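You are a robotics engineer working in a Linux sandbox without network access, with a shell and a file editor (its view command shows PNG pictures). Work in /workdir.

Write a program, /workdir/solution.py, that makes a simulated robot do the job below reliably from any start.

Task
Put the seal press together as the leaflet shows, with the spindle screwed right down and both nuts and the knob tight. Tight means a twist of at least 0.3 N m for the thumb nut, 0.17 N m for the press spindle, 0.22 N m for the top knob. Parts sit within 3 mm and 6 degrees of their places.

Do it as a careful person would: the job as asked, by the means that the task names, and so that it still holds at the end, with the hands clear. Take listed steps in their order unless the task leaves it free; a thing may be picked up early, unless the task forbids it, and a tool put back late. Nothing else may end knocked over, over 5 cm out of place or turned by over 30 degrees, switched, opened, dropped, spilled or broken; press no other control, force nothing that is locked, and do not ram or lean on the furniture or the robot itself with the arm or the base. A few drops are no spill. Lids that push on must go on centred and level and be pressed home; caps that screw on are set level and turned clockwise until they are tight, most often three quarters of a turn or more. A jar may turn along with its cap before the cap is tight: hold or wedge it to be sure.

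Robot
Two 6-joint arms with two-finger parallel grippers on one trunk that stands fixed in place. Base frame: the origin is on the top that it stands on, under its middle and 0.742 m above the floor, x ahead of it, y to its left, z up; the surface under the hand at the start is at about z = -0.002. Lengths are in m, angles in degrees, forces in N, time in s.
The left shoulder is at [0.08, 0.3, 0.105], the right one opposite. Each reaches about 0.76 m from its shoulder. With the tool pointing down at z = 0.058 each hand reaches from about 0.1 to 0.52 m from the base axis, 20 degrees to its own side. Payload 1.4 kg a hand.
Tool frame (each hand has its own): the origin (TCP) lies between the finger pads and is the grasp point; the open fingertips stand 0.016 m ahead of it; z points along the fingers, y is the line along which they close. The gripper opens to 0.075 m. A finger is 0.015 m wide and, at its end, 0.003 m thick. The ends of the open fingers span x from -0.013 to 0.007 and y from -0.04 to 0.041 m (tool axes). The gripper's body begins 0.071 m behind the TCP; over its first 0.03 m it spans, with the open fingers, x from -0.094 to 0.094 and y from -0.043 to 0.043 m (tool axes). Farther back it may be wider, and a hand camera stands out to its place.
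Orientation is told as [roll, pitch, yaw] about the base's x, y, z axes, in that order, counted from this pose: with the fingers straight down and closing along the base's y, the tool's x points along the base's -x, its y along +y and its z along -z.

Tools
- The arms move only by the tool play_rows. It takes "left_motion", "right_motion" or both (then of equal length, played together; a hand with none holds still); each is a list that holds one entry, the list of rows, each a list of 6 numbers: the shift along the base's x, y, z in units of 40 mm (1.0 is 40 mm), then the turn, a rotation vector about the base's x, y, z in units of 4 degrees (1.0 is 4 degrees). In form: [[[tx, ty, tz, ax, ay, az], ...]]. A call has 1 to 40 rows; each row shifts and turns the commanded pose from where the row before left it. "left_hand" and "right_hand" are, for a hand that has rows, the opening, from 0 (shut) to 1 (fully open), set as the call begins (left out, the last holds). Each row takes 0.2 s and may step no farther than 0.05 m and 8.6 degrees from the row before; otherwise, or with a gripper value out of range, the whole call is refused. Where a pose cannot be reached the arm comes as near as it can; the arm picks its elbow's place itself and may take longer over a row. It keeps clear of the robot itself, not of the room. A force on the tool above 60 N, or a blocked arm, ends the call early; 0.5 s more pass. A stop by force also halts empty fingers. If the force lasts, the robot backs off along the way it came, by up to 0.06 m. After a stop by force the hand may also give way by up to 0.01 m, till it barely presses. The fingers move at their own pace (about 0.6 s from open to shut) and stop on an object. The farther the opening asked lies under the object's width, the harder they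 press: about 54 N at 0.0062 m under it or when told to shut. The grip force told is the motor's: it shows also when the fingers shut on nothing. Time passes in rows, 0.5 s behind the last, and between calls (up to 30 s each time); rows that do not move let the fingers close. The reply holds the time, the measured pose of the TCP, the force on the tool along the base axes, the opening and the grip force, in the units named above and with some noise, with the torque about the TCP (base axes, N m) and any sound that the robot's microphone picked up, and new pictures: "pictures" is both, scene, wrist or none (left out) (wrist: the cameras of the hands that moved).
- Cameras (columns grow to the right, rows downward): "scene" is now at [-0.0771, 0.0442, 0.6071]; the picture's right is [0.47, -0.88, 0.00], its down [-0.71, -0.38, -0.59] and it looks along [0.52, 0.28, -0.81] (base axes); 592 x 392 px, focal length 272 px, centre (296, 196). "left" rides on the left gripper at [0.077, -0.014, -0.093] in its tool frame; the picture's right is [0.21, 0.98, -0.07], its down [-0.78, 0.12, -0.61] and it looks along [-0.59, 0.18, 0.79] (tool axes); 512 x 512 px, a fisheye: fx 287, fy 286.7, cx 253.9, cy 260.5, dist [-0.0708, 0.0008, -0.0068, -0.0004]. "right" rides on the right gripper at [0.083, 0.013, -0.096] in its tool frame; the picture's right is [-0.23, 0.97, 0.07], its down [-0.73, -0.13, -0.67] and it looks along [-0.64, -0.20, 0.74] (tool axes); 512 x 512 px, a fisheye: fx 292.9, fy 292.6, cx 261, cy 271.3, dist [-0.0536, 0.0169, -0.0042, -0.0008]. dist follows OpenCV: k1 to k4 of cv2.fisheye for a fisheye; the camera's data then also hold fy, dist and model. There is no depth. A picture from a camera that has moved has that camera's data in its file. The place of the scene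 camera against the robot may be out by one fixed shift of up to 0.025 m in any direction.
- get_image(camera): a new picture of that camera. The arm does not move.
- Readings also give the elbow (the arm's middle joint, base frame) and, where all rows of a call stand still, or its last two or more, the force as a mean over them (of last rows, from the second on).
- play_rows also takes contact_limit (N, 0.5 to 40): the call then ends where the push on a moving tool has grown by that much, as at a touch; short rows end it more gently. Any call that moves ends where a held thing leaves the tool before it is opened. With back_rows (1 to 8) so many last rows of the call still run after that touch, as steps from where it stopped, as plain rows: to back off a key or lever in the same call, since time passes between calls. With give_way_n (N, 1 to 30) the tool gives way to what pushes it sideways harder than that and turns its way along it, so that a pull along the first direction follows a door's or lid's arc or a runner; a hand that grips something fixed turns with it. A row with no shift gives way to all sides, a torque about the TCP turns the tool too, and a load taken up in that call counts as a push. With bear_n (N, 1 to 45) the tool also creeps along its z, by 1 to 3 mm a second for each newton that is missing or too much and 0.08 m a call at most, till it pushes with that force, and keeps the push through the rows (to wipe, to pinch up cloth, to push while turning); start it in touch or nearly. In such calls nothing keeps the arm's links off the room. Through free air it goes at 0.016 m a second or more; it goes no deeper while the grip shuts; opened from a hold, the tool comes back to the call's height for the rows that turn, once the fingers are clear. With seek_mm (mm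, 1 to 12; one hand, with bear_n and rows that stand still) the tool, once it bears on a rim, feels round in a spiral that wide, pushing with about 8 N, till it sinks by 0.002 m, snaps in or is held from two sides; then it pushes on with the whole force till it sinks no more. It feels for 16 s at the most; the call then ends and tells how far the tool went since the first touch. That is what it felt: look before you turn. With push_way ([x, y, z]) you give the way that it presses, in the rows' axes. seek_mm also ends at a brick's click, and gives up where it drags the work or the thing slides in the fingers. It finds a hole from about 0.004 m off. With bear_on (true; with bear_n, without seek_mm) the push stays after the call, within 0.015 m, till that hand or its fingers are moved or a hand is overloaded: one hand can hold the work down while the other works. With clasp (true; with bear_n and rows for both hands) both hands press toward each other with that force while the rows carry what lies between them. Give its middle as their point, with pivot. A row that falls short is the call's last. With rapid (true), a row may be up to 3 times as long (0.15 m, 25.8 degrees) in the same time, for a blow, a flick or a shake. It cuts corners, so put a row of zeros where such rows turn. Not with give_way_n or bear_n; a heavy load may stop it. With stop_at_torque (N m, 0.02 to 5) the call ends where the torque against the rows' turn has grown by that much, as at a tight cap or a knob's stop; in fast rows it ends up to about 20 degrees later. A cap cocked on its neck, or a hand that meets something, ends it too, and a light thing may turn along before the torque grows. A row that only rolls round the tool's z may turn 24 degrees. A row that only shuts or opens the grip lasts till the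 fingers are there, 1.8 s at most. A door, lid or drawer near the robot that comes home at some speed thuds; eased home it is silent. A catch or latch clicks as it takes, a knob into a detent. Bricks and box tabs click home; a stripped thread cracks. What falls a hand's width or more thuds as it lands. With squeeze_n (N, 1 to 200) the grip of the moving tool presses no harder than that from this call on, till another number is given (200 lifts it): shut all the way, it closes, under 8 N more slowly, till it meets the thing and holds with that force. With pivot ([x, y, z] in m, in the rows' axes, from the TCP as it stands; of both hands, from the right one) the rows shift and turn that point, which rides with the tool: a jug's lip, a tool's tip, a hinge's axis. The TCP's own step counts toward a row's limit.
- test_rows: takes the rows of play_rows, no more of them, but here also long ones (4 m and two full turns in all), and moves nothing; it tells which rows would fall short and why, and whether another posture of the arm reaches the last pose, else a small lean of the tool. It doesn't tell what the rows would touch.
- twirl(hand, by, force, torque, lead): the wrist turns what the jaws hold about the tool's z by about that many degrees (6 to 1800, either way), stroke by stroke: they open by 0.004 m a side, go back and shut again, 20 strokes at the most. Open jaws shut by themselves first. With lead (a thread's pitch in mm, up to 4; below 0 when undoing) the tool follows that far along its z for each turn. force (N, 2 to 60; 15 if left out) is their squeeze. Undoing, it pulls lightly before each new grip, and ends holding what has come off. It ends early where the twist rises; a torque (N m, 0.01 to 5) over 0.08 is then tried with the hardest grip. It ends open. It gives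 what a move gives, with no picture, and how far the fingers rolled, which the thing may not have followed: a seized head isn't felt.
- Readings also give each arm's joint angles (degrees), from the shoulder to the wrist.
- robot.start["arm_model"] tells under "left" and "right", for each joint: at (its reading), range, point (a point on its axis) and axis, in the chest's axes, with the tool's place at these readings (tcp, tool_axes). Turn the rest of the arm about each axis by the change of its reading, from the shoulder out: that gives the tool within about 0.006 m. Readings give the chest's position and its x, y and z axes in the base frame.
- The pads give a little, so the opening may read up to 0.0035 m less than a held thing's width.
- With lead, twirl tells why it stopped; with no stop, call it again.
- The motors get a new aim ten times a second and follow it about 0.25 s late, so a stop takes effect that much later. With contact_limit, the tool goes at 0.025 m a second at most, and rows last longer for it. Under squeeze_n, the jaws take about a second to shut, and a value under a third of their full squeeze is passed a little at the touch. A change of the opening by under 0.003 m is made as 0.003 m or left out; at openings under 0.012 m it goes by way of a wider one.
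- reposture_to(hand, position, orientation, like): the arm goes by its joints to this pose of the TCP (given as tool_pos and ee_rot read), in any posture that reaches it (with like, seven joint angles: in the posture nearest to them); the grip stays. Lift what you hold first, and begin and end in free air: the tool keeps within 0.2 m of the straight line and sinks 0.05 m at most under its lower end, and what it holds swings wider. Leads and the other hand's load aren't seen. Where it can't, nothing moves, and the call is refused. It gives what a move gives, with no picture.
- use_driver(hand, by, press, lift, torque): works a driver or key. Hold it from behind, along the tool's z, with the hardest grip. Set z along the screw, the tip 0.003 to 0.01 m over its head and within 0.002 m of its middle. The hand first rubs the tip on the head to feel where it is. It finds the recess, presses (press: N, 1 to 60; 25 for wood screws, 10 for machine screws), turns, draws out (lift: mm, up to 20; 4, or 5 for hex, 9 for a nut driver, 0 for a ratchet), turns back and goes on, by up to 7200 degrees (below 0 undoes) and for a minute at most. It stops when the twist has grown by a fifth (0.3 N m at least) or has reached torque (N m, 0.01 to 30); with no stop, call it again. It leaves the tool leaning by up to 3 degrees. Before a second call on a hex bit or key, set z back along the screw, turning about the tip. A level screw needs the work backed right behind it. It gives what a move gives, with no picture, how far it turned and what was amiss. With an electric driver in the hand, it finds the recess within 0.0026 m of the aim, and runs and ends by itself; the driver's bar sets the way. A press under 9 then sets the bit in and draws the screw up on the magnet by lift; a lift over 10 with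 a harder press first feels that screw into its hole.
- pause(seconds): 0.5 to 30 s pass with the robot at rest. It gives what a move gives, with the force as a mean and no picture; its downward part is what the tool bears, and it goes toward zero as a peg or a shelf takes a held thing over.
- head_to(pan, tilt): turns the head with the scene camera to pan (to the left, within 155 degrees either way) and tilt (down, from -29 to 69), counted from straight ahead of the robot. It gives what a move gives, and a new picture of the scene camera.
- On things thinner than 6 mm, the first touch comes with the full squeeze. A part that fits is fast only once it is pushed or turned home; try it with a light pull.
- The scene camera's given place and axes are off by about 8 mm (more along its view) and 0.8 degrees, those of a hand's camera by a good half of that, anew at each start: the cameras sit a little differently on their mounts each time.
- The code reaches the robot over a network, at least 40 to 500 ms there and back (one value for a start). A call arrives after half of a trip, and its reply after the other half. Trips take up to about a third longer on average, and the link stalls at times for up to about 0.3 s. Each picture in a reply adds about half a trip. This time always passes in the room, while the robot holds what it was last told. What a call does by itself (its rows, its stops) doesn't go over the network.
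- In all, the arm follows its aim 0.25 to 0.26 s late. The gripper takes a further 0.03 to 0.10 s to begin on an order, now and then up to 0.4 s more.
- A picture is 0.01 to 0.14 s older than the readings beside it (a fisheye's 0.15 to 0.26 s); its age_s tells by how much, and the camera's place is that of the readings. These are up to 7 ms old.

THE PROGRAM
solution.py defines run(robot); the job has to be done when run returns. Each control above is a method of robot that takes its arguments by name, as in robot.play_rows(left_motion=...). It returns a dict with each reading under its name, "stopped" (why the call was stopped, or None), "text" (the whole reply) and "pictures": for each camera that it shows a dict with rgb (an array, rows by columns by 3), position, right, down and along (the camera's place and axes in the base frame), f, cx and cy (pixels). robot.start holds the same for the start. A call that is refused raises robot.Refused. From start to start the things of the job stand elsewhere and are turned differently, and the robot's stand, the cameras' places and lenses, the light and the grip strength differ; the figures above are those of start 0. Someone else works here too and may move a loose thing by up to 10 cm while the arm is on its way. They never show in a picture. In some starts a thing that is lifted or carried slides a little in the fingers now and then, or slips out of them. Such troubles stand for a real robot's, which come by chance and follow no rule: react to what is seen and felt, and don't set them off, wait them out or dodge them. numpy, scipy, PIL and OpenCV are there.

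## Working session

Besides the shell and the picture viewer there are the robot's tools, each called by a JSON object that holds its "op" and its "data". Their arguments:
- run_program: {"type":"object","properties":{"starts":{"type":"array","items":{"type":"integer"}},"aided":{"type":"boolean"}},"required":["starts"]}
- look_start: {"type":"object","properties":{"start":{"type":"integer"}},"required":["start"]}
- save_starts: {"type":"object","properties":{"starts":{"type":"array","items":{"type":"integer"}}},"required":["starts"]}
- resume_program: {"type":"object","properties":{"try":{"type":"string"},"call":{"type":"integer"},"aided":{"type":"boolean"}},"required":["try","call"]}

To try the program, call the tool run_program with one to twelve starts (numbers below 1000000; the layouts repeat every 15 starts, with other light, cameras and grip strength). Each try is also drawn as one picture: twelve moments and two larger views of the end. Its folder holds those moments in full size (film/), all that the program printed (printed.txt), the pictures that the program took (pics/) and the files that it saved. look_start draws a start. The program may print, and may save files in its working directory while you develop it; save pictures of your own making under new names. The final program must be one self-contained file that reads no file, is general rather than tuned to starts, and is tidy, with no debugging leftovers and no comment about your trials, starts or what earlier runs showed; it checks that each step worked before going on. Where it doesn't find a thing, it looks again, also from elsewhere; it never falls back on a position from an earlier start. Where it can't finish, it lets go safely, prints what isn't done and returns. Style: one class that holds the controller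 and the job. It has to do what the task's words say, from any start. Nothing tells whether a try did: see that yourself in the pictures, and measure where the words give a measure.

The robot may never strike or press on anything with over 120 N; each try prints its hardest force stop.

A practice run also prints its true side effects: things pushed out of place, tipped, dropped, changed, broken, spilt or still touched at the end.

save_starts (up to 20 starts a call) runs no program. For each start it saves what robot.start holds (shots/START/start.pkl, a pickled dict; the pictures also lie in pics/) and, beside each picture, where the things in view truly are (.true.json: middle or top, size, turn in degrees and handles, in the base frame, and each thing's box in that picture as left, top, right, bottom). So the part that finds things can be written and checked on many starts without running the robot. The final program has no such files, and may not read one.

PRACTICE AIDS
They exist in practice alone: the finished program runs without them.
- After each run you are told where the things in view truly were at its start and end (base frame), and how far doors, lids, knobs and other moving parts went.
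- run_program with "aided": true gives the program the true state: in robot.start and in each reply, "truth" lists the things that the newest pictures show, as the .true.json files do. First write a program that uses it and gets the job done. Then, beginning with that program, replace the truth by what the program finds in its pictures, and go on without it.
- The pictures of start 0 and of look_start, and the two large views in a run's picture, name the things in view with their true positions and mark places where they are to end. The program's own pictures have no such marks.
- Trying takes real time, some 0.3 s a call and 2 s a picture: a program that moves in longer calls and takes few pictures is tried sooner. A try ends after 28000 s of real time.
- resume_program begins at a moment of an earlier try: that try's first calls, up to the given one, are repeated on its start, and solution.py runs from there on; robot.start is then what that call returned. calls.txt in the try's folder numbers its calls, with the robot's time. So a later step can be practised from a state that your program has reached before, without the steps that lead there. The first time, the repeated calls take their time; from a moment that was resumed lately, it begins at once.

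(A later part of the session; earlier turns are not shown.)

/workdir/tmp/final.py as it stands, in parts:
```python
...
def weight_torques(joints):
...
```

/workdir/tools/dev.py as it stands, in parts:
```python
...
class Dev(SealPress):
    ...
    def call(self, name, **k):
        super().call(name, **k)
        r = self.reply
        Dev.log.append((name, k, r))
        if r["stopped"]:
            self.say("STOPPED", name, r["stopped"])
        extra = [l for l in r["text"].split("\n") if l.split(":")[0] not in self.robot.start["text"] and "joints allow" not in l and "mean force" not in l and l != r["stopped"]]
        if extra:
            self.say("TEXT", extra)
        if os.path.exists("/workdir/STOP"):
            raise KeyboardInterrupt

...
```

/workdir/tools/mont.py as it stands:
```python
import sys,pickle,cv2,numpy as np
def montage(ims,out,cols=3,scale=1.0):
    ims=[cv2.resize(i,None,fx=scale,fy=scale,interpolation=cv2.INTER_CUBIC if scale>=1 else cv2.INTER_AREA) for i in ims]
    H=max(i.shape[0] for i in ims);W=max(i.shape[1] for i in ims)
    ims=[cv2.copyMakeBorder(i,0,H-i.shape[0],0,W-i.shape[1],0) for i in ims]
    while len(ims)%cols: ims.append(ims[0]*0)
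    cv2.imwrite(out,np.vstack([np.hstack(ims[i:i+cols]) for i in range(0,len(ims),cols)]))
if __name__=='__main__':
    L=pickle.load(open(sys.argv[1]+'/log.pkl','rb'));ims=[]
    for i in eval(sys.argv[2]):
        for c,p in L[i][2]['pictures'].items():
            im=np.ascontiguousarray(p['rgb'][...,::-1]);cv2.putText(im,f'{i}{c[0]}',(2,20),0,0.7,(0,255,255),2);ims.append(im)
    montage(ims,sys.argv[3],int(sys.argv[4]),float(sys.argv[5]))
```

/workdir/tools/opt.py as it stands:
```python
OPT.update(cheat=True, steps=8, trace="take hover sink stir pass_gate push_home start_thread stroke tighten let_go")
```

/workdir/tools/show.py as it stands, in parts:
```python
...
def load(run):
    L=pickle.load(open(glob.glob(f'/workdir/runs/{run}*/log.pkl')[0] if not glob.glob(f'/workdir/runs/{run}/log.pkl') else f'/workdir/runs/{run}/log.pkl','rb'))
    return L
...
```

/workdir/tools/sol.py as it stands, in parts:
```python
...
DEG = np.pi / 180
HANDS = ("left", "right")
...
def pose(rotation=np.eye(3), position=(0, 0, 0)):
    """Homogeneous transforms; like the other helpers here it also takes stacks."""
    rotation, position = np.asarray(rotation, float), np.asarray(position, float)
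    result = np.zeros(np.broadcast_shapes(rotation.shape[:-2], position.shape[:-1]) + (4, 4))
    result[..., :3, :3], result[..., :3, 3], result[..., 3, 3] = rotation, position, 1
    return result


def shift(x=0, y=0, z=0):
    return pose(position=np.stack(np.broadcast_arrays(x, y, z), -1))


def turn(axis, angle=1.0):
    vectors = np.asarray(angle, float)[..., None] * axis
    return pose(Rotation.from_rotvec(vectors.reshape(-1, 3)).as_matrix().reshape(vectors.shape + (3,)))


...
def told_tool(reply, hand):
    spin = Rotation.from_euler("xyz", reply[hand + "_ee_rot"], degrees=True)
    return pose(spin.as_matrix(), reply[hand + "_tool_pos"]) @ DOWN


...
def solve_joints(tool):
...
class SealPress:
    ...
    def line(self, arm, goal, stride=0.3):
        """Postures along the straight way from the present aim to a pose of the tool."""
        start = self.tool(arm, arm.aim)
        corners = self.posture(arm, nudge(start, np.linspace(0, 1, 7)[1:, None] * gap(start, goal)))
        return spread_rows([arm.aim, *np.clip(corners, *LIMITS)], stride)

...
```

```bash
cd /workdir && cat > tools/lg.sh <<'EOF'
#!/bin/bash
# lg.sh run from to [grep -v pattern] [width]
awk -v a=$2 -v b=$3 '{n=substr($1,2)+0} n>=a && n<=b' /workdir/runs/$1/dev.txt | grep -v " > " | grep -Ev "${4:-see }" | sed 's/ tcp \[[^]]*\]//; s/ None//' | cut -c1-${5:-170}
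EOF
chmod +x tools/lg.sh; tools/lg.sh 012_start6 228 250; echo; tools/lg.sh 012_start6 284 375
```

```text
[229 326s] < take w 25.1 F [-0.1 -0.3 -2.4] M [-0.02 0.02 -0.05] part [-195.4 17.6 39.5] tilt [0.4 0.5] yaw 8.4 [0.246 0.007 0.038] yaw 98.0 tilt 1
[237 338s]  < hover w 25.1 F [0.3 0.5 1.5] M [0.02 -0.01 -0.07] part [-62.7 0.4 112.6] tilt [-0.1 -0.1] yaw 59.7 [0.261 0.131 0.109] yaw 149.0 tilt 1
[241 342s]  < sink False w 24.9 F [4.7 -3.1 15.1] M [0.67 0.29 -0.09] part [-62.2 0.3 106.4] tilt [-0.2 -0.] yaw 60.2 [0.262 0.133 0.104] yaw 151.0 tilt 0
[242 348s]  < stroke True w 24.9 F [0.5 1.1 5.4] M [-0.79 -0.13 0.11] part [-62.7 0.2 107.1] tilt [0.6 0.2] yaw -118.0 [0.262 0.133 0.103] yaw -27.0 tilt 0
[247 365s]  < hover w 25.1 F [-5.6 -2.4 -18.5] M [-0.02 -0.22 -0.06] part [-61.6 0.5 108.6] tilt [-1. -1.2] yaw 58.9 [0.262 0.133 0.104] yaw 150.0 tilt 0
[248 366s]  < sink False w 25.1 F [-0.8 -1.9 -10.7] M [0.01 -0.06 -0.07] part [-61.8 0.5 108.4] tilt [-1. -1.2] yaw 59.0 [0.262 0.133 0.104] yaw 150.0 tilt 0
[249 373s]  < stroke True w 24.9 F [8.2 0.1 -13.6] M [-0.69 -0.06 0.05] part [-62.3 0.5 110.] tilt [0.3 0.6] yaw -118.6 [0.262 0.133 0.103] yaw -28.0 tilt 0

[284 476s] TEXT ['stops so far: 1 the hardest at 60 N']
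[285 481s]  TEXT ['stops so far: 1 the hardest at 60 N']
[285 481s] < stroke True w 24.9 F [-0.5 -1.3 5.6] M [-0.46 -0.11 0.03] [0.262 0.133 0.099] yaw -135.0 tilt 0
[286 483s] TEXT ['stops so far: 1 the hardest at 60 N']
[287 488s]  TEXT ['stops so far: 1 the hardest at 60 N']
[287 488s] < stroke True w 37.8 F [2.6 0.4 0.6] M [-0.07 -0.01 0.0] [0.262 0.133 0.099] yaw -129.0 tilt 0
[288 489s] TEXT ['stops so far: 1 the hardest at 60 N']
[289 497s]  TEXT ['stops so far: 1 the hardest at 60 N']
[289 497s] < stroke True w 24.6 F [-1.6 -2.4 3.0] M [-0.31 -0.23 0.04] [0.262 0.133 0.098] yaw -7.0 tilt 0
[290 498s] TEXT ['stops so far: 1 the hardest at 60 N']
[291 503s]  TEXT ['stops so far: 1 the hardest at 60 N']
[291 503s] < stroke True w 37.6 F [3.2 -0.6 0.7] M [-0.01 -0.07 -0.04] [0.262 0.133 0.098] yaw -8.0 tilt 0
[292 504s] TEXT ['stops so far: 1 the hardest at 60 N']
[293 508s]  STOPPED play_rows stopped in row 16 (left hand): the torque grew by the amount asked; the commanded pose is now the measured one
[293 508s]  TEXT ['stops so far: 1 the hardest at 60 N']
[293 508s] < stroke False w 24.9 F [-0.7 3.6 0.6] M [0.01 0.41 -0.26] [0.262 0.133 0.098] yaw -153.0 tilt 0
[294 509s] TEXT ['stops so far: 1 the hardest at 60 N']
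[295 511s]   TEXT ['stops so far: 1 the hardest at 60 N']
[295 511s]  < stroke True w 37.8 F [3.0 -2.5 1.8] M [0.03 0.04 -0.02] [0.262 0.133 0.098] yaw -150.0 tilt 0
[296 512s]  TEXT ['stops so far: 1 the hardest at 60 N']
[297 513s]  TEXT ['stops so far: 1 the hardest at 60 N']
[298 514s]  TEXT ['stops so far: 1 the hardest at 60 N']
[299 515s]  TEXT ['stops so far: 1 the hardest at 60 N']
[300 516s]  TEXT ['stops so far: 1 the hardest at 60 N']
[300 516s] < tighten (0.1745,True) w 37.8 F [-2.7 2.7 -1.8] M [0.0 -0.02 0.05] [0.262 0.133 0.098] yaw -164.0 tilt 0
[301 518s] TEXT ['stops so far: 1 the hardest at 60 N']
[302 518s] TEXT ['stops so far: 1 the hardest at 60 N']
[302 518s] === MARK nut cpu 15 wall 552
[302 518s] k 0.9569 table [-3.66] base [263.4 191.63 -3.66] 89.53
[302 518s] left off [0.07 -0.52 0.11 0.39 -0.86 0.67] shift [5.11 1.06 3.06] give [0.11 0.12 0.44 1.14] play [-0.1 -0.09 -0.07 -0.03 0.01 0.04] mount [-3.04 6.16 5.28 -0.
[303 521s] TEXT ['stops so far: 1 the hardest at 60 N']
[304 522s] TEXT ['stops so far: 1 the hardest at 60 N']
[305 524s]  TEXT ['stops so far: 1 the hardest at 60 N']
[306 525s]  TEXT ['stops so far: 1 the hardest at 60 N']
[307 526s]  TEXT ['stops so far: 1 the hardest at 60 N']
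[308 528s]  TEXT ['stops so far: 1 the hardest at 60 N']
[309 529s]  TEXT ['stops so far: 1 the hardest at 60 N']
[310 530s]  TEXT ['stops so far: 1 the hardest at 60 N']
[311 531s]  TEXT ['stops so far: 1 the hardest at 60 N']
[312 532s]  TEXT ['stops so far: 1 the hardest at 60 N']
[313 534s]  TEXT ['stops so far: 1 the hardest at 60 N']
[314 535s]  TEXT ['stops so far: 1 the hardest at 60 N']
[314 535s] < take w 24.6 F [-0.5 -1.2 -2.4] M [-0.07 -0.03 0.04] part [-222.1 131.2 40.9] tilt [0.5 0.2] yaw -143.1 [0.137 -0.019 0.037] yaw -53.0 tilt 0
[315 540s] TEXT ['stops so far: 1 the hardest at 60 N']
[316 541s] TEXT ['stops so far: 1 the hardest at 60 N']
[317 543s]   TEXT ['stops so far: 1 the hardest at 60 N']
[318 544s]   TEXT ['stops so far: 1 the hardest at 60 N']
[318 544s]  < hover w 24.6 F [-0.1 -0.3 1.0] M [0.03 0.03 -0.06] part [62.1 -0.4 113.3] tilt [0.1 0.1] yaw -15.2 [0.263 0.25 0.11] yaw 75.0 tilt 1
[319 545s]   TEXT ['stops so far: 1 the hardest at 60 N']
[320 546s]   TEXT ['stops so far: 1 the hardest at 60 N']
[321 547s]   TEXT ['stops so far: 1 the hardest at 60 N']
[322 548s]   TEXT ['stops so far: 1 the hardest at 60 N']
[323 548s]   TEXT ['stops so far: 1 the hardest at 60 N']
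[323 548s]  < sink False w 24.6 F [5.8 -0.6 13.8] M [0.47 0.8 -0.06] part [62.3 0.2 106.2] tilt [-0. -0.] yaw -14.7 [0.263 0.251 0.104] yaw 76.0 tilt 0
[324 556s]   TEXT ['stops so far: 1 the hardest at 60 N']
[324 556s]  < stroke True w 24.6 F [-0.5 -0.3 1.1] M [-0.31 -0.65 0.08] part [62. 0.1 106.7] tilt [0. 0.1] yaw 161.2 [0.263 0.251 0.103] yaw -108.0 tilt 0
[325 557s]  TEXT ['stops so far: 1 the hardest at 60 N']
[326 558s]  TEXT ['stops so far: 1 the hardest at 60 N']
[327 567s]   TEXT ['stops so far: 1 the hardest at 60 N']
[328 573s]   TEXT ['stops so far: 1 the hardest at 60 N']
[329 574s]   TEXT ['stops so far: 1 the hardest at 60 N']
[330 575s]   TEXT ['stops so far: 1 the hardest at 60 N']
[331 576s]   TEXT ['stops so far: 1 the hardest at 60 N']
[332 578s]   TEXT ['stops so far: 1 the hardest at 60 N']
[333 580s]   TEXT ['stops so far: 1 the hardest at 60 N']
[333 580s]  < hover w 24.4 F [-0.3 -0.6 1.0] M [0.07 0.02 -0.05] part [61.3 0. 113.7] tilt [-0.3 -0.3] yaw -15.2 [0.263 0.25 0.11] yaw 76.0 tilt 1
[334 580s]   TEXT ['stops so far: 1 the hardest at 60 N']
[335 581s]   TEXT ['stops so far: 1 the hardest at 60 N']
[336 582s]   TEXT ['stops so far: 1 the hardest at 60 N']
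[337 583s]   TEXT ['stops so far: 1 the hardest at 60 N']
[338 584s]   TEXT ['stops so far: 1 the hardest at 60 N']
[338 584s]  < sink False w 24.6 F [5.7 1.2 20.5] M [0.52 0.76 -0.07] part [60.9 0.4 106.7] tilt [-0. -0.3] yaw -14.6 [0.263 0.251 0.104] yaw 77.0 tilt 0
[339 591s]   TEXT ['stops so far: 1 the hardest at 60 N']
[339 591s]  < stroke True w 24.6 F [-2.3 1.0 7.7] M [-0.67 -0.81 0.08] part [62.1 -0.4 107.2] tilt [0. 1.] yaw 157.2 [0.263 0.251 0.103] yaw -111.0 tilt 0
[340 592s]  TEXT ['stops so far: 1 the hardest at 60 N']
[341 594s]  TEXT ['stops so far: 1 the hardest at 60 N']
[342 602s]   TEXT ['stops so far: 1 the hardest at 60 N']
[343 608s]   TEXT ['stops so far: 1 the hardest at 60 N']
[344 609s]   TEXT ['stops so far: 1 the hardest at 60 N']
[344 609s]  < hover w 24.6 F [-5.5 2.2 -12.9] M [-0.45 -0.36 -0.13] part [61.2 0.7 109.2] tilt [-0.9 -0.7] yaw -16.1 [0.263 0.251 0.104] yaw 75.0 tilt 0
[345 610s]   TEXT ['stops so far: 1 the hardest at 60 N']
[345 610s]  < sink False w 24.6 F [-1.0 1.1 -5.6] M [-0.26 -0.15 -0.07] part [61.1 0.5 108.9] tilt [-1. -0.7] yaw -15.9 [0.263 0.251 0.104] yaw 76.0 tilt 0
[346 616s]   TEXT ['stops so far: 1 the hardest at 60 N']
[346 616s]  < stroke True w 24.6 F [2.7 0.5 -12.4] M [-0.29 -0.9 0.11] part [62.3 -0.2 109.9] tilt [0.6 0.7] yaw 161.6 [0.263 0.251 0.103] yaw -107.0 tilt 0
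[347 617s]  TEXT ['stops so far: 1 the hardest at 60 N']
[348 618s]  TEXT ['stops so far: 1 the hardest at 60 N']
[349 627s]   TEXT ['stops so far: 1 the hardest at 60 N']
[350 633s]   TEXT ['stops so far: 1 the hardest at 60 N']
[351 634s]   TEXT ['stops so far: 1 the hardest at 60 N']
[352 636s]   TEXT ['stops so far: 1 the hardest at 60 N']
[353 637s]   TEXT ['stops so far: 1 the hardest at 60 N']
[354 638s]   TEXT ['stops so far: 1 the hardest at 60 N']
[355 640s]   TEXT ['stops so far: 1 the hardest at 60 N']
[355 640s]  < hover w 24.2 F [-0.6 0.1 2.4] M [-0.02 0.04 -0.01] part [61.7 -1.7 113.3] tilt [0.2 0.2] yaw -15.2 [0.265 0.252 0.107] yaw 76.0 tilt 2
[356 641s]   TEXT ['stops so far: 1 the hardest at 60 N']
[357 642s]   TEXT ['stops so far: 1 the hardest at 60 N']
[358 643s]   TEXT ['stops so far: 1 the hardest at 60 N']
[358 643s]  < sink False w 24.2 F [2.4 1.1 14.5] M [0.07 0.1 -0.05] part [61.8 -1. 110.2] tilt [-0. 0.3] yaw -15.1 [0.265 0.252 0.105] yaw 76.0 tilt 2
[359 649s]   TEXT ['stops so far: 1 the hardest at 60 N']
[359 649s]  < stroke True w 24.2 F [0.5 -1.3 5.4] M [-0.01 -0.04 0.04] part [65.2 -2.3 111.9] tilt [-0.6 0.8] yaw 156.3 [0.264 0.252 0.104] yaw -112.0 tilt 5
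[360 650s]  TEXT ['stops so far: 1 the hardest at 60 N']
[361 651s]  TEXT ['stops so far: 1 the hardest at 60 N']
[362 660s]   TEXT ['stops so far: 1 the hardest at 60 N']
[363 666s]   TEXT ['stops so far: 1 the hardest at 60 N']
[364 667s]   TEXT ['stops so far: 1 the hardest at 60 N']
[365 668s]   TEXT ['stops so far: 1 the hardest at 60 N']
[366 669s]   TEXT ['stops so far: 1 the hardest at 60 N']
[367 671s]   TEXT ['stops so far: 1 the hardest at 60 N']
[367 671s]  < hover w 24.2 F [0.2 -0.4 1.1] M [-0.01 0.05 -0.07] part [63.4 1.2 113.7] tilt [0. -0.] yaw -15.1 [0.263 0.254 0.107] yaw 76.0 tilt 6
[368 672s]   TEXT ['stops so far: 1 the hardest at 60 N']
[369 673s]   TEXT ['stops so far: 1 the hardest at 60 N']
[370 674s]   TEXT ['stops so far: 1 the hardest at 60 N']
[370 674s]  < sink False w 24.2 F [2.1 2.6 16.8] M [-0.06 0.07 0.01] part [63. 2.3 110.9] tilt [0.1 0.1] yaw -14.7 [0.262 0.254 0.105] yaw 77.0 tilt 6
[371 681s]   TEXT ['stops so far: 1 the hardest at 60 N']
[371 681s]  < stroke True w 24.0 F [-0.4 2.0 5.1] M [-0.79 -0.63 0.06] part [63. -0.4 110.9] tilt [-0.4 1.1] yaw 157.3 [0.263 0.251 0.103] yaw -110.0 tilt 0
[372 682s]  TEXT ['stops so far: 1 the hardest at 60 N']
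[373 683s]  TEXT ['stops so far: 1 the hardest at 60 N']
[374 687s]   STOPPED play_rows stopped in row 16 (left hand): the held thing left the tool; the commanded pose is now the measured one
[374 687s]   TEXT ['stops so far: 1 the hardest at 60 N']
[375 688s]   TEXT ['stops so far: 1 the hardest at 60 N']
[375 688s] Traceback (most recent call last):
[375 688s] === MARK end cpu 17 wall 750
```

```bash
cd /workdir && sed -i 's/and l != r\["stopped"\]\]/and l != r["stopped"] and "stops so far" not in l]/' tools/dev.py && sed -i 's/| grep -v " > "/| grep -v " > \\|stops so far"/; s/s\/ None\/\//s\/ None\/\/; s\/; the commanded.*\/\//' tools/lg.sh && tools/lg.sh 012_start6 250 276 "see " 130; python - <<'EOF'
import sys;sys.path.insert(0,'/workdir/tools')
from show import load
L=load('012_start6')
for i in list(range(237,246))+list(range(252,262)):
    n,k,r=L[i];print(i,r['time'],len(k['left_motion'][0]),{a:b for a,b in k.items() if 'motion' not in a},r['left_tool_pos'],r['left_force'])
EOF
```

```text
[257 395s]  < hover w 24.9 F [1.3 -10.6 -30.6] M [0.61 -0.05 -0.04] part [-62.2 0.9 111.4] tilt [-0.3 -0.3] yaw 60.2 [0.262 0.133 
[258 396s]  < sink False w 24.9 F [1.9 -8.7 -27.3] M [0.42 -0.04 -0.01] part [-62.2 0.8 111.3] tilt [-0.2 -0.2] yaw 60.3 [0.262 0.
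[259 402s]  < stroke True w 24.9 F [11.1 0.5 -33.1] M [-0.51 -0.59 0.04] part [-61.9 0.2 113.5] tilt [-2.6 -1.5] yaw -117.7 [0.262
[260 404s]  STOPPED play_rows stopped in row 2 (left hand): the force on the tool passed its limit at 60 N (the readings are from 
[261 405s] < start_thread w 24.9 F [0.9 0.2 -12.0] M [0.03 -0.11 0.03] part [-62.1 -0.6 111.6] tilt [-2.6 -2.] yaw -118.8 [0.262 0
[263 408s] < let_go w 36.7 F [-1.4 2.9 -1.7] M [-0.06 0.03 -0.03]
[267 419s] < stroke True w 36.7 F [3.3 -0.8 0.6] M [-0.02 0.0 -0.05] [0.262 0.133 0.103] yaw -29.0 tilt 0
[269 426s] < stroke True w 24.9 F [-1.0 -1.9 0.8] M [-0.46 -0.1 0.02] [0.262 0.133 0.102] yaw 93.0 tilt 0
[271 432s] < stroke True w 37.8 F [3.8 -1.4 1.5] M [-0.04 0.0 -0.02] [0.262 0.133 0.102] yaw 94.0 tilt 0
[273 441s] < stroke True w 24.9 F [-0.6 -1.8 3.5] M [-0.41 -0.22 0.09] [0.262 0.133 0.101] yaw -143.0 tilt 0
[275 447s] < stroke True w 37.8 F [1.8 0.8 -0.7] M [-0.01 -0.03 -0.04] [0.262 0.133 0.101] yaw -144.0 tilt 0
237 338.4 4 {} [0.2633, 0.1291, 0.1194] [0.3, 0.5, 1.5]
238 339.2 1 {} [0.2635, 0.1289, 0.1173] [0.4, -0.9, 2.6]
239 340.1 1 {} [0.2641, 0.1289, 0.1163] [-0.6, -0.2, 2.0]
240 341.0 1 {} [0.2637, 0.1298, 0.1142] [0.8, -1.0, 3.4]
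241 341.9 1 {} [0.2634, 0.1297, 0.1137] [4.7, -3.1, 15.1]
242 347.8 26 {'rapid': True, 'stop_at_torque': 0.25} [0.2614, 0.1296, 0.116] [0.5, 1.1, 5.4]
243 348.8 2 {} [0.2613, 0.1296, 0.1175] [3.0, 3.7, -15.1]
244 349.9 2 {} [0.2614, 0.1296, 0.1172] [-0.9, 6.9, -16.3]
245 358.6 40 {} [0.2615, 0.1338, 0.1175] [-6.6, -3.4, -30.2]
252 384.0 40 {} [0.2619, 0.1333, 0.1211] [-4.3, -3.4, -39.6]
253 389.5 24 {} [0.2639, 0.1308, 0.1207] [-2.8, -5.8, -22.0]
254 390.3 1 {'pictures': 'wrist'} [0.2639, 0.1308, 0.1207] [-2.3, -4.6, -22.9]
255 392.2 5 {} [0.2641, 0.1312, 0.1212] [-4.6, -6.4, -30.7]
256 393.1 1 {'pictures': 'wrist'} [0.2642, 0.1312, 0.1212] [-3.4, -6.2, -30.5]
257 395.0 5 {} [0.2641, 0.131, 0.1226] [1.3, -10.6, -30.6]
258 395.9 1 {} [0.2642, 0.1309, 0.1223] [1.9, -8.7, -27.3]
259 402.2 26 {'rapid': True, 'stop_at_torque': 0.25} [0.2609, 0.1288, 0.1249] [11.1, 0.5, -33.1]
260 403.7 2 {} [0.2617, 0.1287, 0.1233] [1.4, 1.4, -10.8]
261 404.6 1 {} [0.2618, 0.1286, 0.123] [0.9, 0.2, -12.0]
```

```bash
cd /workdir && tools/lg.sh 012_start8 12 60 "see (base|sleeve|plate|bridge|fly|nut|spindle|knob|block)" 150 | sed 's/ M \[[^]]*\]//' | head -34; echo; tools/lg.sh 012_start5 427 470 "see (base|sleeve|plate|fly|nut|die|knob|block)" 170 | sed 's/ M \[[^]]*\]//' | head -30
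```

```text
[13 32s] see die OK sc 0.99 sh 1.00 len 144 d 0.25 chi 1 [0.4 2. -2.1 0.2 0.1 1.2] err [-1.3 0.3 3.7] true [0.62 -0.306 -0.001] yaw 92.0 tilt 0
[16 37s]  see die OK sc 0.99 sh 1.00 len 195 d 0.18 chi 0 [-1.8 1.2 0.4 0.1 0.3 -0.] err [-0.4 -0.4 3.8] true [0.62 -0.306 -0.001] yaw 92.0 tilt 0
[18 41s]  see die OK sc 0.98 sh 1.00 len 202 d 0.17 chi 0 [-0.1 0.3 0.3 0. 0.2 0.2] err [-0.5 -0.4 3.9] true [0.62 -0.306 -0.001] yaw 92.0 tilt 0
[23 49s]  see die held OK sc 0.99 sh 0.64 len 138 d 0.16 chi 2 [-0.3 -0.7 0.8 0.3 0. -0.] err [-0. -0.9 4.5] true [0.606 -0.309 0.029] yaw 92.0 tilt 1
[23 49s] < take w 35.8 F [7.9 -0.8 -2.0] part [-364.5 -72.7 34.1] tilt [-0. -0.6] yaw -43.1 [0.606 -0.309 0.029] yaw 92.0 tilt 1
[25 54s] see die held OK sc 0.94 sh 0.64 len 137 d 0.16 chi 2 [0.2 -1. -0.4 1. -0. -0.] err [1.7 -0.6 5.1] true [0.313 -0.121 0.027] yaw 136.0 tilt 1
[27 58s]   see die held OK sc 0.94 sh 0.65 len 139 d 0.16 chi 1 [-0.3 0.6 0.3 1.2 0.2 0.] err [0.7 0.7 3.4] true [0.32 -0.121 0.026] yaw 134.0 tilt 2
[29 61s]   see die held OK sc 0.91 sh 0.64 len 137 d 0.16 chi 0 [0.1 -0.4 -0.3 0.5 -0.2 -0.] err [2.3 0.1 3.3] true [0.315 -0.12 0.024] yaw 135.0 tilt
[30 63s]  < hover w 35.8 F [0.4 0.1 1.3] part [-0.2 0.6 25.6] tilt [-0.1 -0.3] yaw -0.1 [0.314 -0.122 0.023] yaw 135.0 tilt 1
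[35 69s]  < sink False w 35.8 F [-0.7 -2.5 11.6] part [0.6 -0.5 19.1] tilt [-0.1 -0.2] yaw 0.1 [0.315 -0.121 0.017] yaw 135.0 tilt 
[36 72s]  < stir w 35.8 F [-1.7 0.2 -2.6] part [-0.7 -2.1 19.5] tilt [-0.3 0.2] yaw -0.3 [0.316 -0.12 0.017] yaw 135.0 tilt 1
[37 73s]  < sink False w 35.8 F [0.2 0.2 -3.5] part [-0.6 -4.2 23.] tilt [-0.2 0.7] yaw 0.2 [0.317 -0.119 0.02] yaw 135.0 tilt 1
[40 78s]   see die held OK sc 0.90 sh 0.64 len 137 d 0.16 chi 0 [0.2 0.1 0.1 0.7 0.1 0.] err [2.4 1.1 3.1] true [0.309 -0.125 0.02] yaw 135.0 tilt 0
[42 82s]  < hover w 35.8 F [0.5 -0.3 0.9] part [-0.8 -0.3 26.9] tilt [-0. 0.] yaw 0.1 [0.315 -0.122 0.024] yaw 135.0 tilt 1
[47 88s]  < sink False w 35.8 F [-4.0 -0.4 14.5] part [-0.6 -0.1 18.9] tilt [-0.2 0.3] yaw 0.3 [0.315 -0.121 0.017] yaw 135.0 ti
[48 91s]  < stir w 35.8 F [-2.4 -3.1 1.3] part [0.7 -2.1 19.6] tilt [-0.1 0.3] yaw -0.5 [0.316 -0.121 0.017] yaw 134.0 tilt 1
[49 92s]  < sink False w 35.8 F [1.8 0.8 -1.1] part [1. -1.8 21.7] tilt [0.1 0.7] yaw 0.4 [0.315 -0.12 0.019] yaw 135.0 tilt 2
[52 98s]  < hover w 35.8 F [1.2 -0.1 1.4] part [-0.4 2.2 25.2] tilt [-0.2 -0.4] yaw -0.0 [0.313 -0.123 0.022] yaw 135.0 tilt 1
[55 101s]  < sink False w 35.8 F [-4.2 -3.1 12.9] part [-0.5 3.4 21.7] tilt [-0.1 -0.3] yaw 0.1 [0.313 -0.124 0.02] yaw 135.0 til
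[56 104s]  < stir w 35.8 F [-2.8 -0.5 -0.3] part [-3.7 -3.3 22.5] tilt [0.1 0.8] yaw -0.1 [0.318 -0.122 0.02] yaw 135.0 tilt 2
[57 105s]  < sink False w 35.8 F [1.6 0.0 -3.5] part [-2. -1.7 24.9] tilt [0.1 0.8] yaw 0.5 [0.317 -0.122 0.022] yaw 135.0 tilt 2
[60 111s]  < hover w 35.8 F [-1.1 0.2 -0.3] part [0.7 1.3 24.8] tilt [0. -0.5] yaw 0.1 [0.313 -0.122 0.022] yaw 135.0 tilt 0

[427 862s] see bridge OK sc 0.80 sh 0.97 len 607 d 0.19 chi 3 [0.2 0.1 0.2 0.1 0.1 -0.2] err [1. -0.3 3.6] true [0.311 -0.131 0.088] yaw -52.0 tilt 0
[427 862s] === MARK spindle cpu 19 wall 933
[427 862s] k 0.9886 table [-2.74] base [311.56 -130.72 -2.74] 128.88
[427 862s] right off [0.55 -0.34 -0.67 2.43 -1.19 -0.14] shift [11.58 -0.17 0.57] give [0.07 0.2 0.29 1.11] play [-0.1 -0.05 -0.05 -0. 0. -0. ] mount [1.98 -1.17 0.01 0.0
[429 866s] see bridge OK sc 0.88 sh 0.18 len 121 d 0.18 chi 1 [-0.2 0.2 -0.9 -0.1 0. 0.] err [0.9 -0.3 3.5] true [0.311 -0.131 0.088] yaw -52.0 tilt 0
[429 866s] see spindle OK sc 0.56 sh 1.00 len 236 d 0.23 chi 0 [0. -0.2 0.3 -0.3 -0.1 1.1] err [0.6 -0.2 2.1] true [0.446 -0.263 0.033] yaw 62.0 tilt 0
[432 871s]  see spindle OK sc 0.64 sh 1.00 len 290 d 0.20 chi 1 [-0.1 -0.1 -1.6 0.2 -0.1 -0.] err [0.3 -0.3 1.7] true [0.446 -0.263 0.033] yaw 62.0 tilt 0
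[434 874s]  see spindle OK sc 0.61 sh 1.00 len 302 d 0.19 chi 1 [0.5 -0.4 -1.4 0.2 -0.1 -1.] err [0.5 -0.3 1.5] true [0.446 -0.263 0.033] yaw 62.0 tilt 0
[439 882s]  see spindle held OK sc 0.79 sh 0.74 len 276 d 0.17 chi 1 [-0.3 -0.6 -0.6 -0.5 0.2 0.] err [0.8 -1. 1.3] true [0.449 -0.262 0.075] yaw 62.0 tilt 1
[439 882s] < take w 29.8 F [-5.4 -0.2 -2.9] part [-192.4 -25.4 46.6] tilt [0.7 0.9] yaw -66.7 [0.449 -0.262 0.075] yaw 62.0 tilt 1
[441 888s] see spindle held OK sc 0.79 sh 0.74 len 277 d 0.16 chi 0 [-0.2 -0.1 -0. -0.3 0.1 -0.3] err [2.4 -1.3 4.] true [0.305 -0.128 0.142] yaw 144.0 tilt 1
[441 888s] see bridge OK sc 0.89 sh 0.98 len 516 d 0.19 chi 3 [0.5 0. 0.4 -0.1 -0. -0.1] err [1. -0.4 3.5] true [0.311 -0.131 0.088] yaw -52.0 tilt 0
[443 891s]   see spindle held OK sc 0.77 sh 0.74 len 277 d 0.16 chi 0 [0.3 -0.2 -0.1 -0.1 -0.3 -0.2] err [0.6 0. 2.8] true [0.312 -0.133 0.136] yaw 143.0 tilt 1
[443 891s]   see bridge OK sc 0.88 sh 0.95 len 475 d 0.19 chi 0 [0.1 0. 0.1 -0. -0.2 -0.1] err [1. -0.3 3.6] true [0.311 -0.131 0.088] yaw -52.0 tilt 0
[445 894s]   see spindle held OK sc 0.79 sh 0.74 len 277 d 0.16 chi 0 [-0.1 0.1 0.1 -0. 0.1 -0.3] err [1.3 -0.3 3.1] true [0.311 -0.131 0.136] yaw 144.0 tilt 0
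[445 894s]   see bridge OK sc 0.87 sh 0.96 len 513 d 0.19 chi 1 [0.3 0. 0.3 -0. -0.1 -0.1] err [1. -0.4 3.6] true [0.311 -0.131 0.088] yaw -52.0 tilt 0
[445 894s]  < hover w 29.8 F [1.6 1.4 -1.1] part [-0.4 -0.5 110.2] tilt [-0.2 0.2] yaw 14.7 [0.311 -0.131 0.136] yaw 144.0 tilt 0
[451 902s]  < sink False w 29.6 F [2.8 2.1 -0.3] part [-0.6 -0.4 101.] tilt [-0.2 0.2] yaw 14.8 [0.311 -0.131 0.127] yaw 144.0 tilt 0
[452 908s]  < stroke True w 29.8 F [4.2 1.0 0.7] part [-1.2 -0.6 97.7] tilt [0.3 0.2] yaw -154.4 [0.312 -0.131 0.124] yaw -25.0 tilt 1
[457 926s]   see spindle held OK sc 0.79 sh 0.74 len 277 d 0.16 chi 0 [-0.1 -0. 0. -0.1 0. -0.2] err [2. -0.9 3.6] true [0.309 -0.13 0.136] yaw 143.0 tilt 1
[457 926s]   see bridge OK sc 0.89 sh 0.96 len 511 d 0.19 chi 2 [0.4 0.1 0.3 -0.1 -0. -0.1] err [1.1 -0.4 3.6] true [0.311 -0.131 0.088] yaw -52.0 tilt 0
[459 929s]   see spindle held OK sc 0.76 sh 0.74 len 280 d 0.16 chi 0 [0.2 -0. -0.1 0.1 -0.2 -0.2] err [1.4 -1.3 2.8] true [0.311 -0.131 0.137] yaw 144.0 tilt 1
[459 929s]   see bridge OK sc 0.88 sh 0.96 len 503 d 0.19 chi 2 [0.4 0. 0.1 -0. 0. -0.1] err [1.1 -0.4 3.6] true [0.311 -0.131 0.088] yaw -52.0 tilt 0
[459 929s]  < hover w 29.6 F [2.1 2.9 -0.7] part [-1.1 0.3 110.8] tilt [-0.2 0.] yaw 14.7 [0.311 -0.131 0.137] yaw 144.0 tilt 1
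[468 939s]  < sink True w 29.6 F [3.1 2.4 0.2] part [-1.3 -0.3 93.9] tilt [-0. 0.1] yaw 14.7 [0.311 -0.131 0.12] yaw 144.0 tilt 1
[469 945s]  < stroke True w 29.6 F [1.4 1.6 -1.1] part [-0.7 -0.9 91.2] tilt [-0. -0.4] yaw -153.9 [0.312 -0.131 0.118] yaw -25.0 tilt 1
```

```bash
cd /workdir/tools && cat > d1.py <<'EOF'
from sol import *
from show import load
def track(run):
    L=load(run);st=L[0][2]
    hand=max(HANDS,key=lambda h:sum(h+'_motion' in k for n,k,r in L))
    foot=np.array(st["chest position"])+[*st["arm_model"][hand]["point"][0][:2],0]
    C=told_tool(st,hand);out=[]
    for i,(n,k,r) in enumerate(L):
        Cs=[C]
        for row in k.get(hand+'_motion',[[]])[0]:
            row=np.array(row);C=pose(turn(row[3:]*4*DEG)[:3,:3]@C[:3,:3],C[:3,3]+row[:3]*.04);Cs.append(C)
        T=told_tool(r,hand)
        if r['stopped']:C=T
        out.append(Record(i=i,c=solve_joints(shift(*-foot)@C),cs=solve_joints(shift(*-foot)@np.array(Cs)),q=solve_joints(shift(*-foot)@T),F=np.array(r[hand+'_force']),M=np.array(r[hand+'_ft_torque']),w=r[hand+'_grip_width'],t=r['time'],stop=r['stopped'],d=(C-T)[:3,3],k=k))
    return out
if __name__=='__main__':
    import cv2
    runs=['012_start8','012_start5','012_start6'];im=np.full((6*150,1800,3),255,np.uint8)
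    for a,run in enumerate(runs):
        O=track(run)[:200]
        for j in range(6):
            for g in(-1,0,1):cv2.line(im,(a*600,j*150+75-g*45),(a*600+595,j*150+75-g*45),(200,200,200) if g else (120,120,120))
            for p,o in zip(O,O[1:]):
                dq=(o.q-p.q)[j]/DEG;last=(o.cs[-1]-o.cs[max(-2,-len(o.cs))])[j]
                cv2.circle(im,(a*600+o.i*3,int(j*150+75-(o.c-o.q)[j]/DEG*45)),2,(0,0,255) if last>1e-5 else (255,0,0) if last<-1e-5 else (0,160,0),-1)
    cv2.imwrite('../tmp/a.png',im)
EOF
python d1.py
```

```text
(no output)
```

View /workdir/tmp/a.png

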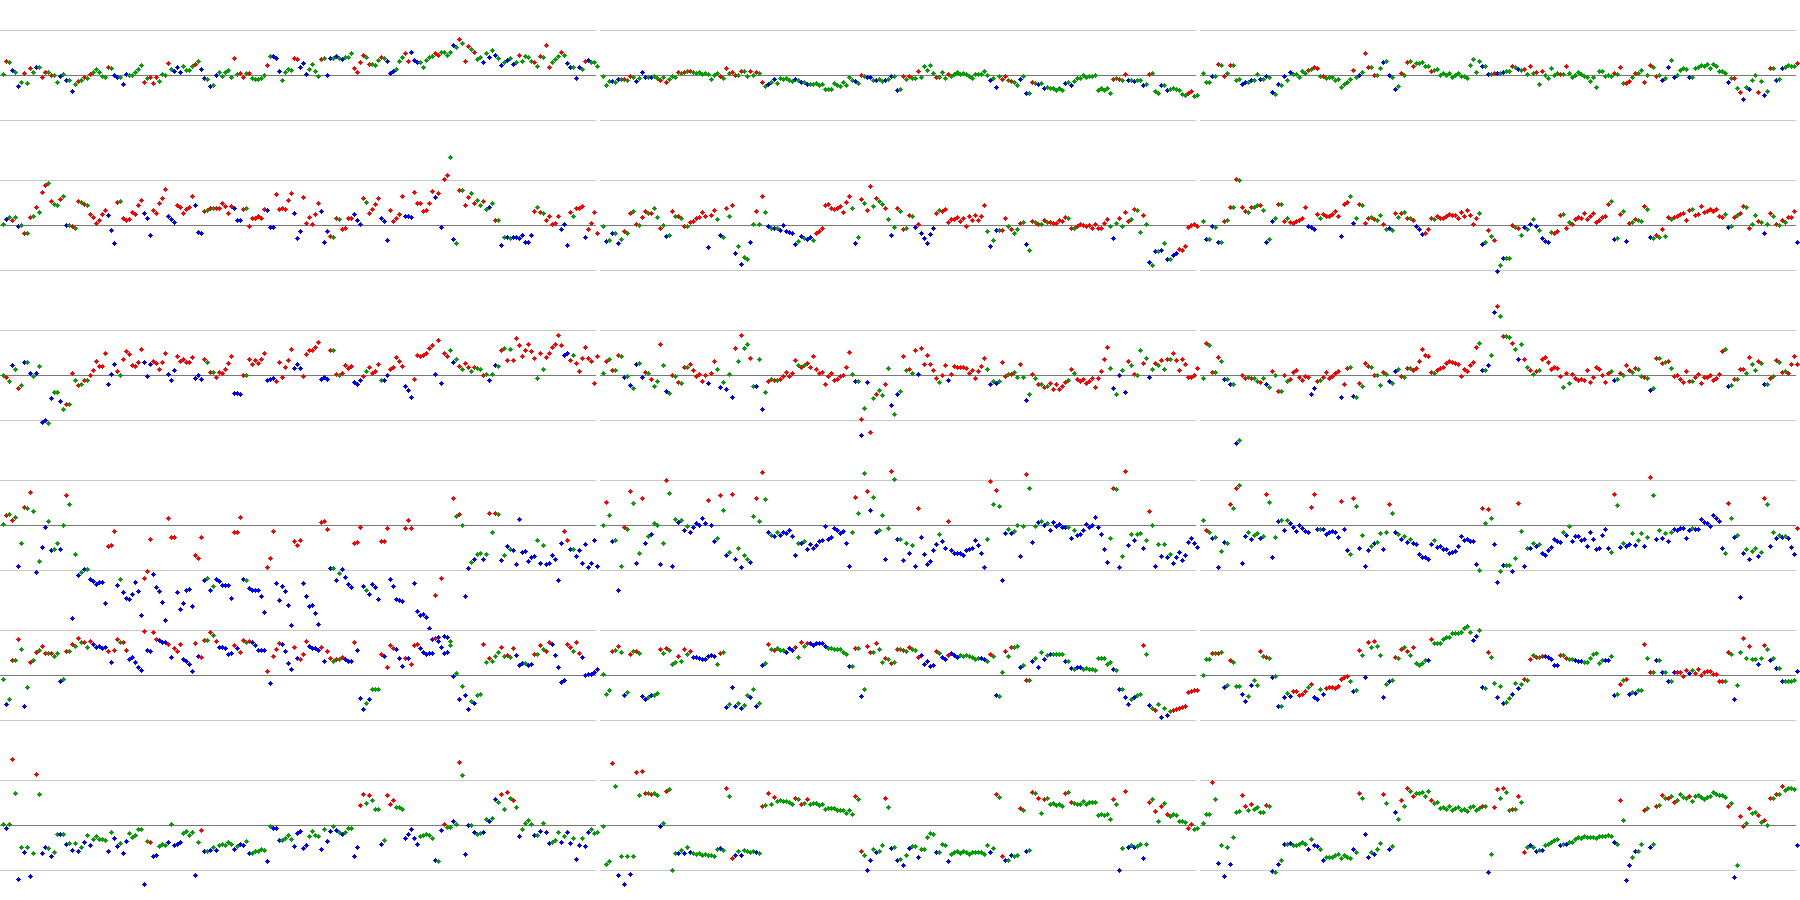

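```bash
cd /workdir/tools && cat > d2.py <<'EOF'
from d1 import *
O=track('012_start8')
for o,p in zip(O[28:60],O[27:]):
    rows=np.array(o.k['right_motion'][0])
    print(o.i,len(rows),f'{o.t-p.t:.1f}','dcmd',((o.c-p.c)/DEG).round(2)[:5],'dq',((o.q-p.q)/DEG).round(2)[:5],'lag',((o.c-o.q)/DEG).round(2)[:5],o.F)
print((o.q/DEG).round())
EOF
python d2.py | sed 's/  */ /g; s/\[ /[/g; s/0\././g'
```

```text
28 4 2.1 dcmd [.51 .26 -.05 .89 .25] dq [.44 .3 -.14 .84 .26] lag [-.06 .47 -.12 -.99 .71] [-.2 -.1 .6]
29 1 1.3 dcmd [. . . . .] dq [.01 .03 -.01 . .09] lag [-.07 .43 -.11 -.99 .62] [.8 .2 .4]
30 4 2.2 dcmd [.1 -.18 .24 -.01 -.12] dq [.01 .01 .13 .21 -.24] lag [.02 .24 -.01 -1.21 .75] [.4 .1 1.3]
31 1 1.2 dcmd [. .17 .27 -.42 -.01] dq [-.03 .23 .16 -.38 .07] lag [.05 .17 .1 -1.25 .67] [-.1 -.4 1. ]
32 1 1.2 dcmd [. .18 .28 -.45 -.01] dq [-.07 .31 .07 -.37 .04] lag [.12 .04 .31 -1.33 .62] [-.5 .1 .8]
33 1 1.2 dcmd [. .18 .27 -.44 -.01] dq [.06 .11 .38 -.5 -.03] lag [.06 .11 .2 -1.27 .63] [-.8 .5 1.3]
34 1 1.3 dcmd [. .18 .27 -.44 -.01] dq [.09 .07 .28 -.44 .03] lag [-.03 .22 .19 -1.27 .6 ] [. -2.4 2. ]
35 1 1.2 dcmd [. .18 .27 -.44 -.01] dq [.03 .1 -.02 .02 -.04] lag [-.06 .31 .48 -1.73 .62] [-.7 -2.5 11.6]
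36 9 2.8 dcmd [-.13 -.12 -.66 .88 .06] dq [-.36 -.03 .02 -.38 .17] lag [.17 .21 -.2 -.47 .51] [-1.7 .2 -2.6]
37 1 1.1 dcmd [-. -.73 -.13 .21 -.01] dq [.03 -.41 -.35 .2 .23] lag [.15 -.11 .02 -.46 .28] [.2 .2 -3.5]
38 2 1.5 dcmd [-.59 -.59 -1.19 1.02 .47] dq [-.42 -.28 -1.41 .7 .2 ] lag [-.02 -.42 .24 -.14 .55] [-.6 .2 -3.4]
39 5 2.0 dcmd [.42 .4 1.61 .2 -.69] dq [.46 -.52 1.78 1.41 -.92] lag [-.06 .5 .07 -1.35 .78] [-3. -1.3 3.5]
40 1 1.1 dcmd [. . . . .] dq [. -.03 .09 -.14 .07] lag [-.07 .53 -.02 -1.21 .71] [-3.6 -1.5 3.4]
41 5 2.3 dcmd [-.07 .14 -.62 -.79 .36] dq [.07 .52 -.98 -.5 .34] lag [-.2 .14 .35 -1.5 .73] [. .4 .4]
42 4 1.8 dcmd [-.15 -.36 .28 -.11 -.06] dq [-.35 -.31 .12 .03 .13] lag [. .09 .51 -1.63 .55] [.5 -.3 .9]
43 1 1.3 dcmd [. .19 .3 -.49 -.01] dq [.01 .16 .35 -.46 .19] lag [-.01 .13 .46 -1.66 .34] [. .6 1.6]
44 1 1.3 dcmd [. .2 .31 -.5 -.01] dq [. .05 .56 -.62 -.05] lag [-.01 .28 .21 -1.54 .38] [-.4 -1.1 .9]
45 1 1.2 dcmd [. .21 .3 -.5 -.01] dq [-.07 .26 .32 -.77 .08] lag [.06 .23 .19 -1.28 .29] [-.8 .7 .4]
46 1 1.3 dcmd [. .21 .3 -.51 -.01] dq [-.07 . .23 -.31 .11] lag [.13 .44 .27 -1.48 .17] [-.1 -.4 7.2]
47 1 1.1 dcmd [. .21 .3 -.51 -.01] dq [-.08 .11 -.01 .02 .07] lag [.21 .55 .58 -2.01 .09] [-4. -.4 14.5]
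48 9 2.9 dcmd [.42 -.13 -.66 .89 .06] dq [.79 .17 -.36 .07 -.82] lag [-.16 .25 .27 -1.19 .97] [-2.4 -3.1 1.3]
49 1 1.4 dcmd [. -.75 -.14 .24 -.01] dq [-.08 -.65 .17 .08 .41] lag [-.08 .15 -.04 -1.02 .54] [1.8 .8 -1.1]
50 1 1.3 dcmd [.34 -1.03 -.61 1.19 -.03] dq [.31 -.65 -.89 .49 -.02] lag [-.06 -.23 .23 -.33 .53] [1.2 .6 -2.9]
51 5 2.0 dcmd [-.52 1.12 .46 .73 -.12] dq [-.38 .56 .4 1.5 -.54] lag [-.2 .33 .29 -1.1 .95] [-2.4 -1.7 2.5]
52 4 2.0 dcmd [-.14 -.11 -.53 -.04 .4 ] dq [-.28 -.03 -.49 .25 .57] lag [-.06 .25 .26 -1.39 .79] [1.2 -.1 1.4]
53 1 1.2 dcmd [-. .2 .32 -.51 -.01] dq [.08 -.01 .45 -.44 .01] lag [-.14 .47 .12 -1.47 .76] [.5 .4 .7]
54 1 1.2 dcmd [-. .21 .31 -.52 -.01] dq [-.16 .09 .17 -.25 .03] lag [.02 .58 .27 -1.73 .73] [-3.3 -1.2 7. ]
55 1 1.1 dcmd [-. .21 .31 -.52 -.01] dq [.02 .01 .11 -.13 -.01] lag [-. .78 .47 -2.12 .73] [-4.2 -3.1 12.9]
56 9 3.0 dcmd [-.09 -.14 -.66 .89 .02] dq [-.33 .46 -.2 -1.38 .08] lag [.25 .19 .01 .15 .67] [-2.8 -.5 -.3]
57 1 1.1 dcmd [-. -.75 -.16 .27 -.01] dq [.12 -.69 -.04 .7 .27] lag [.12 .12 -.11 -.28 .4 ] [1.6 . -3.5]
58 1 1.2 dcmd [-.68 -.81 -.8 .66 .4 ] dq [-.64 -.75 -1.01 .66 .2 ] lag [.09 .06 .09 -.28 .59] [2.1 1.1 -2.8]
59 5 2.1 dcmd [1.01 1.8 .78 -.24 -.86] dq [.93 1.44 .47 1. -.8 ] lag [.17 .42 .41 -1.51 .53] [.5 -.8 2. ]
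[32. -5. 134. 23. 9. -13.]
```

```bash
cd /workdir/tools && cat > d3.py <<'EOF'
from d1 import *
for run in ['012_start8','012_start5','012_start6','012_start10','006_start6']:
    O=track(run)[:{'012_start5':204,'012_start6':217}.get(run,999)]
    Q=np.array([o.q for o in O]);tau=weight_torques(Q)
    ok=np.array([i>0 and np.abs(o.q-O[i-1].q).max()<8*DEG and o.F[2]<4.5 and O[i-1].F[2]<4.5 and len(o.cs)!=10 and len(O[i-1].cs)!=10 for i,o in enumerate(O)])
    print(run,ok.sum())
    for j in range(6):
        B=np.arange(0,.9,.025)*DEG;x=np.full(len(B),O[0].c[j]);P=[]
        for o in O:
            for c in o.cs[1:,j]:x=np.clip(x,c-B,c+B)
            P.append(x)
        R=np.diff(np.array(P)-Q[:,j:j+1],axis=0,prepend=0)/DEG
        t=np.abs(tau[:,j]);cut=[0,2.5,2.5,.35,.08,0][j];s=''
        for m in (ok&(t<=cut),ok&(t>cut)):
            if m.sum()>12:
                e=np.sqrt(np.minimum(R[m]**2,.5**2).mean(0));s+=f' | n{m.sum()} t{t[m].mean():.1f} DB {B[e.argmin()]/DEG:.2f} rms {e.min():.2f} (0: {e[0]:.2f})'
        print(' J',j+1,s)
EOF
python d3.py | sed 's/ 0\./ ./g'
```

```text
012_start8 243
 J 1  | n243 t0.0 DB .08 rms .12 (0: .12)
 J 2  | n242 t5.7 DB .33 rms .18 (0: .22)
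 J 3  | n243 t4.4 DB .08 rms .21 (0: .22)
 J 4  | n153 t0.1 DB .50 rms .24 (0: .26) | n90 t0.6 DB .55 rms .25 (0: .29)
 J 5  | n243 t0.0 DB .53 rms .15 (0: .18)
 J 6  | n243 t0.0 DB .45 rms .16 (0: .17)
012_start5 161
 J 1  | n161 t0.0 DB .05 rms .08 (0: .08)
 J 2  | n158 t6.2 DB .25 rms .17 (0: .19)
 J 3  | n161 t4.4 DB .20 rms .20 (0: .22)
 J 4  | n114 t0.1 DB .40 rms .23 (0: .26) | n47 t0.5 DB .73 rms .28 (0: .30)
 J 5  | n146 t0.0 DB .53 rms .11 (0: .15) | n15 t0.1 DB .12 rms .15 (0: .18)
 J 6  | n161 t0.0 DB .55 rms .16 (0: .19)
012_start6 173
 J 1  | n173 t0.0 DB .00 rms .13 (0: .13)
 J 2  | n172 t4.6 DB .25 rms .13 (0: .17)
 J 3  | n173 t4.2 DB .20 rms .15 (0: .17)
 J 4  | n172 t0.0 DB .53 rms .18 (0: .22)
 J 5  | n173 t0.0 DB .48 rms .15 (0: .17)
 J 6  | n173 t0.0 DB .48 rms .14 (0: .16)
012_start10 81
 J 1  | n81 t0.0 DB .05 rms .13 (0: .13)
 J 2  | n72 t5.3 DB .28 rms .16 (0: .22)
 J 3  | n81 t4.3 DB .18 rms .19 (0: .20)
 J 4  | n76 t0.0 DB .58 rms .23 (0: .25)
 J 5  | n79 t0.0 DB .85 rms .12 (0: .14)
 J 6  | n81 t0.0 DB .75 rms .20 (0: .22)
006_start6 134
 J 1  | n134 t0.0 DB .08 rms .11 (0: .12)
 J 2  | n134 t4.6 DB .12 rms .17 (0: .18)
 J 3  | n134 t4.2 DB .20 rms .20 (0: .21)
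 J 4  | n133 t0.0 DB .68 rms .24 (0: .25)
 J 5  | n134 t0.0 DB .28 rms .18 (0: .19)
 J 6  | n134 t0.0 DB .60 rms .19 (0: .19)
```

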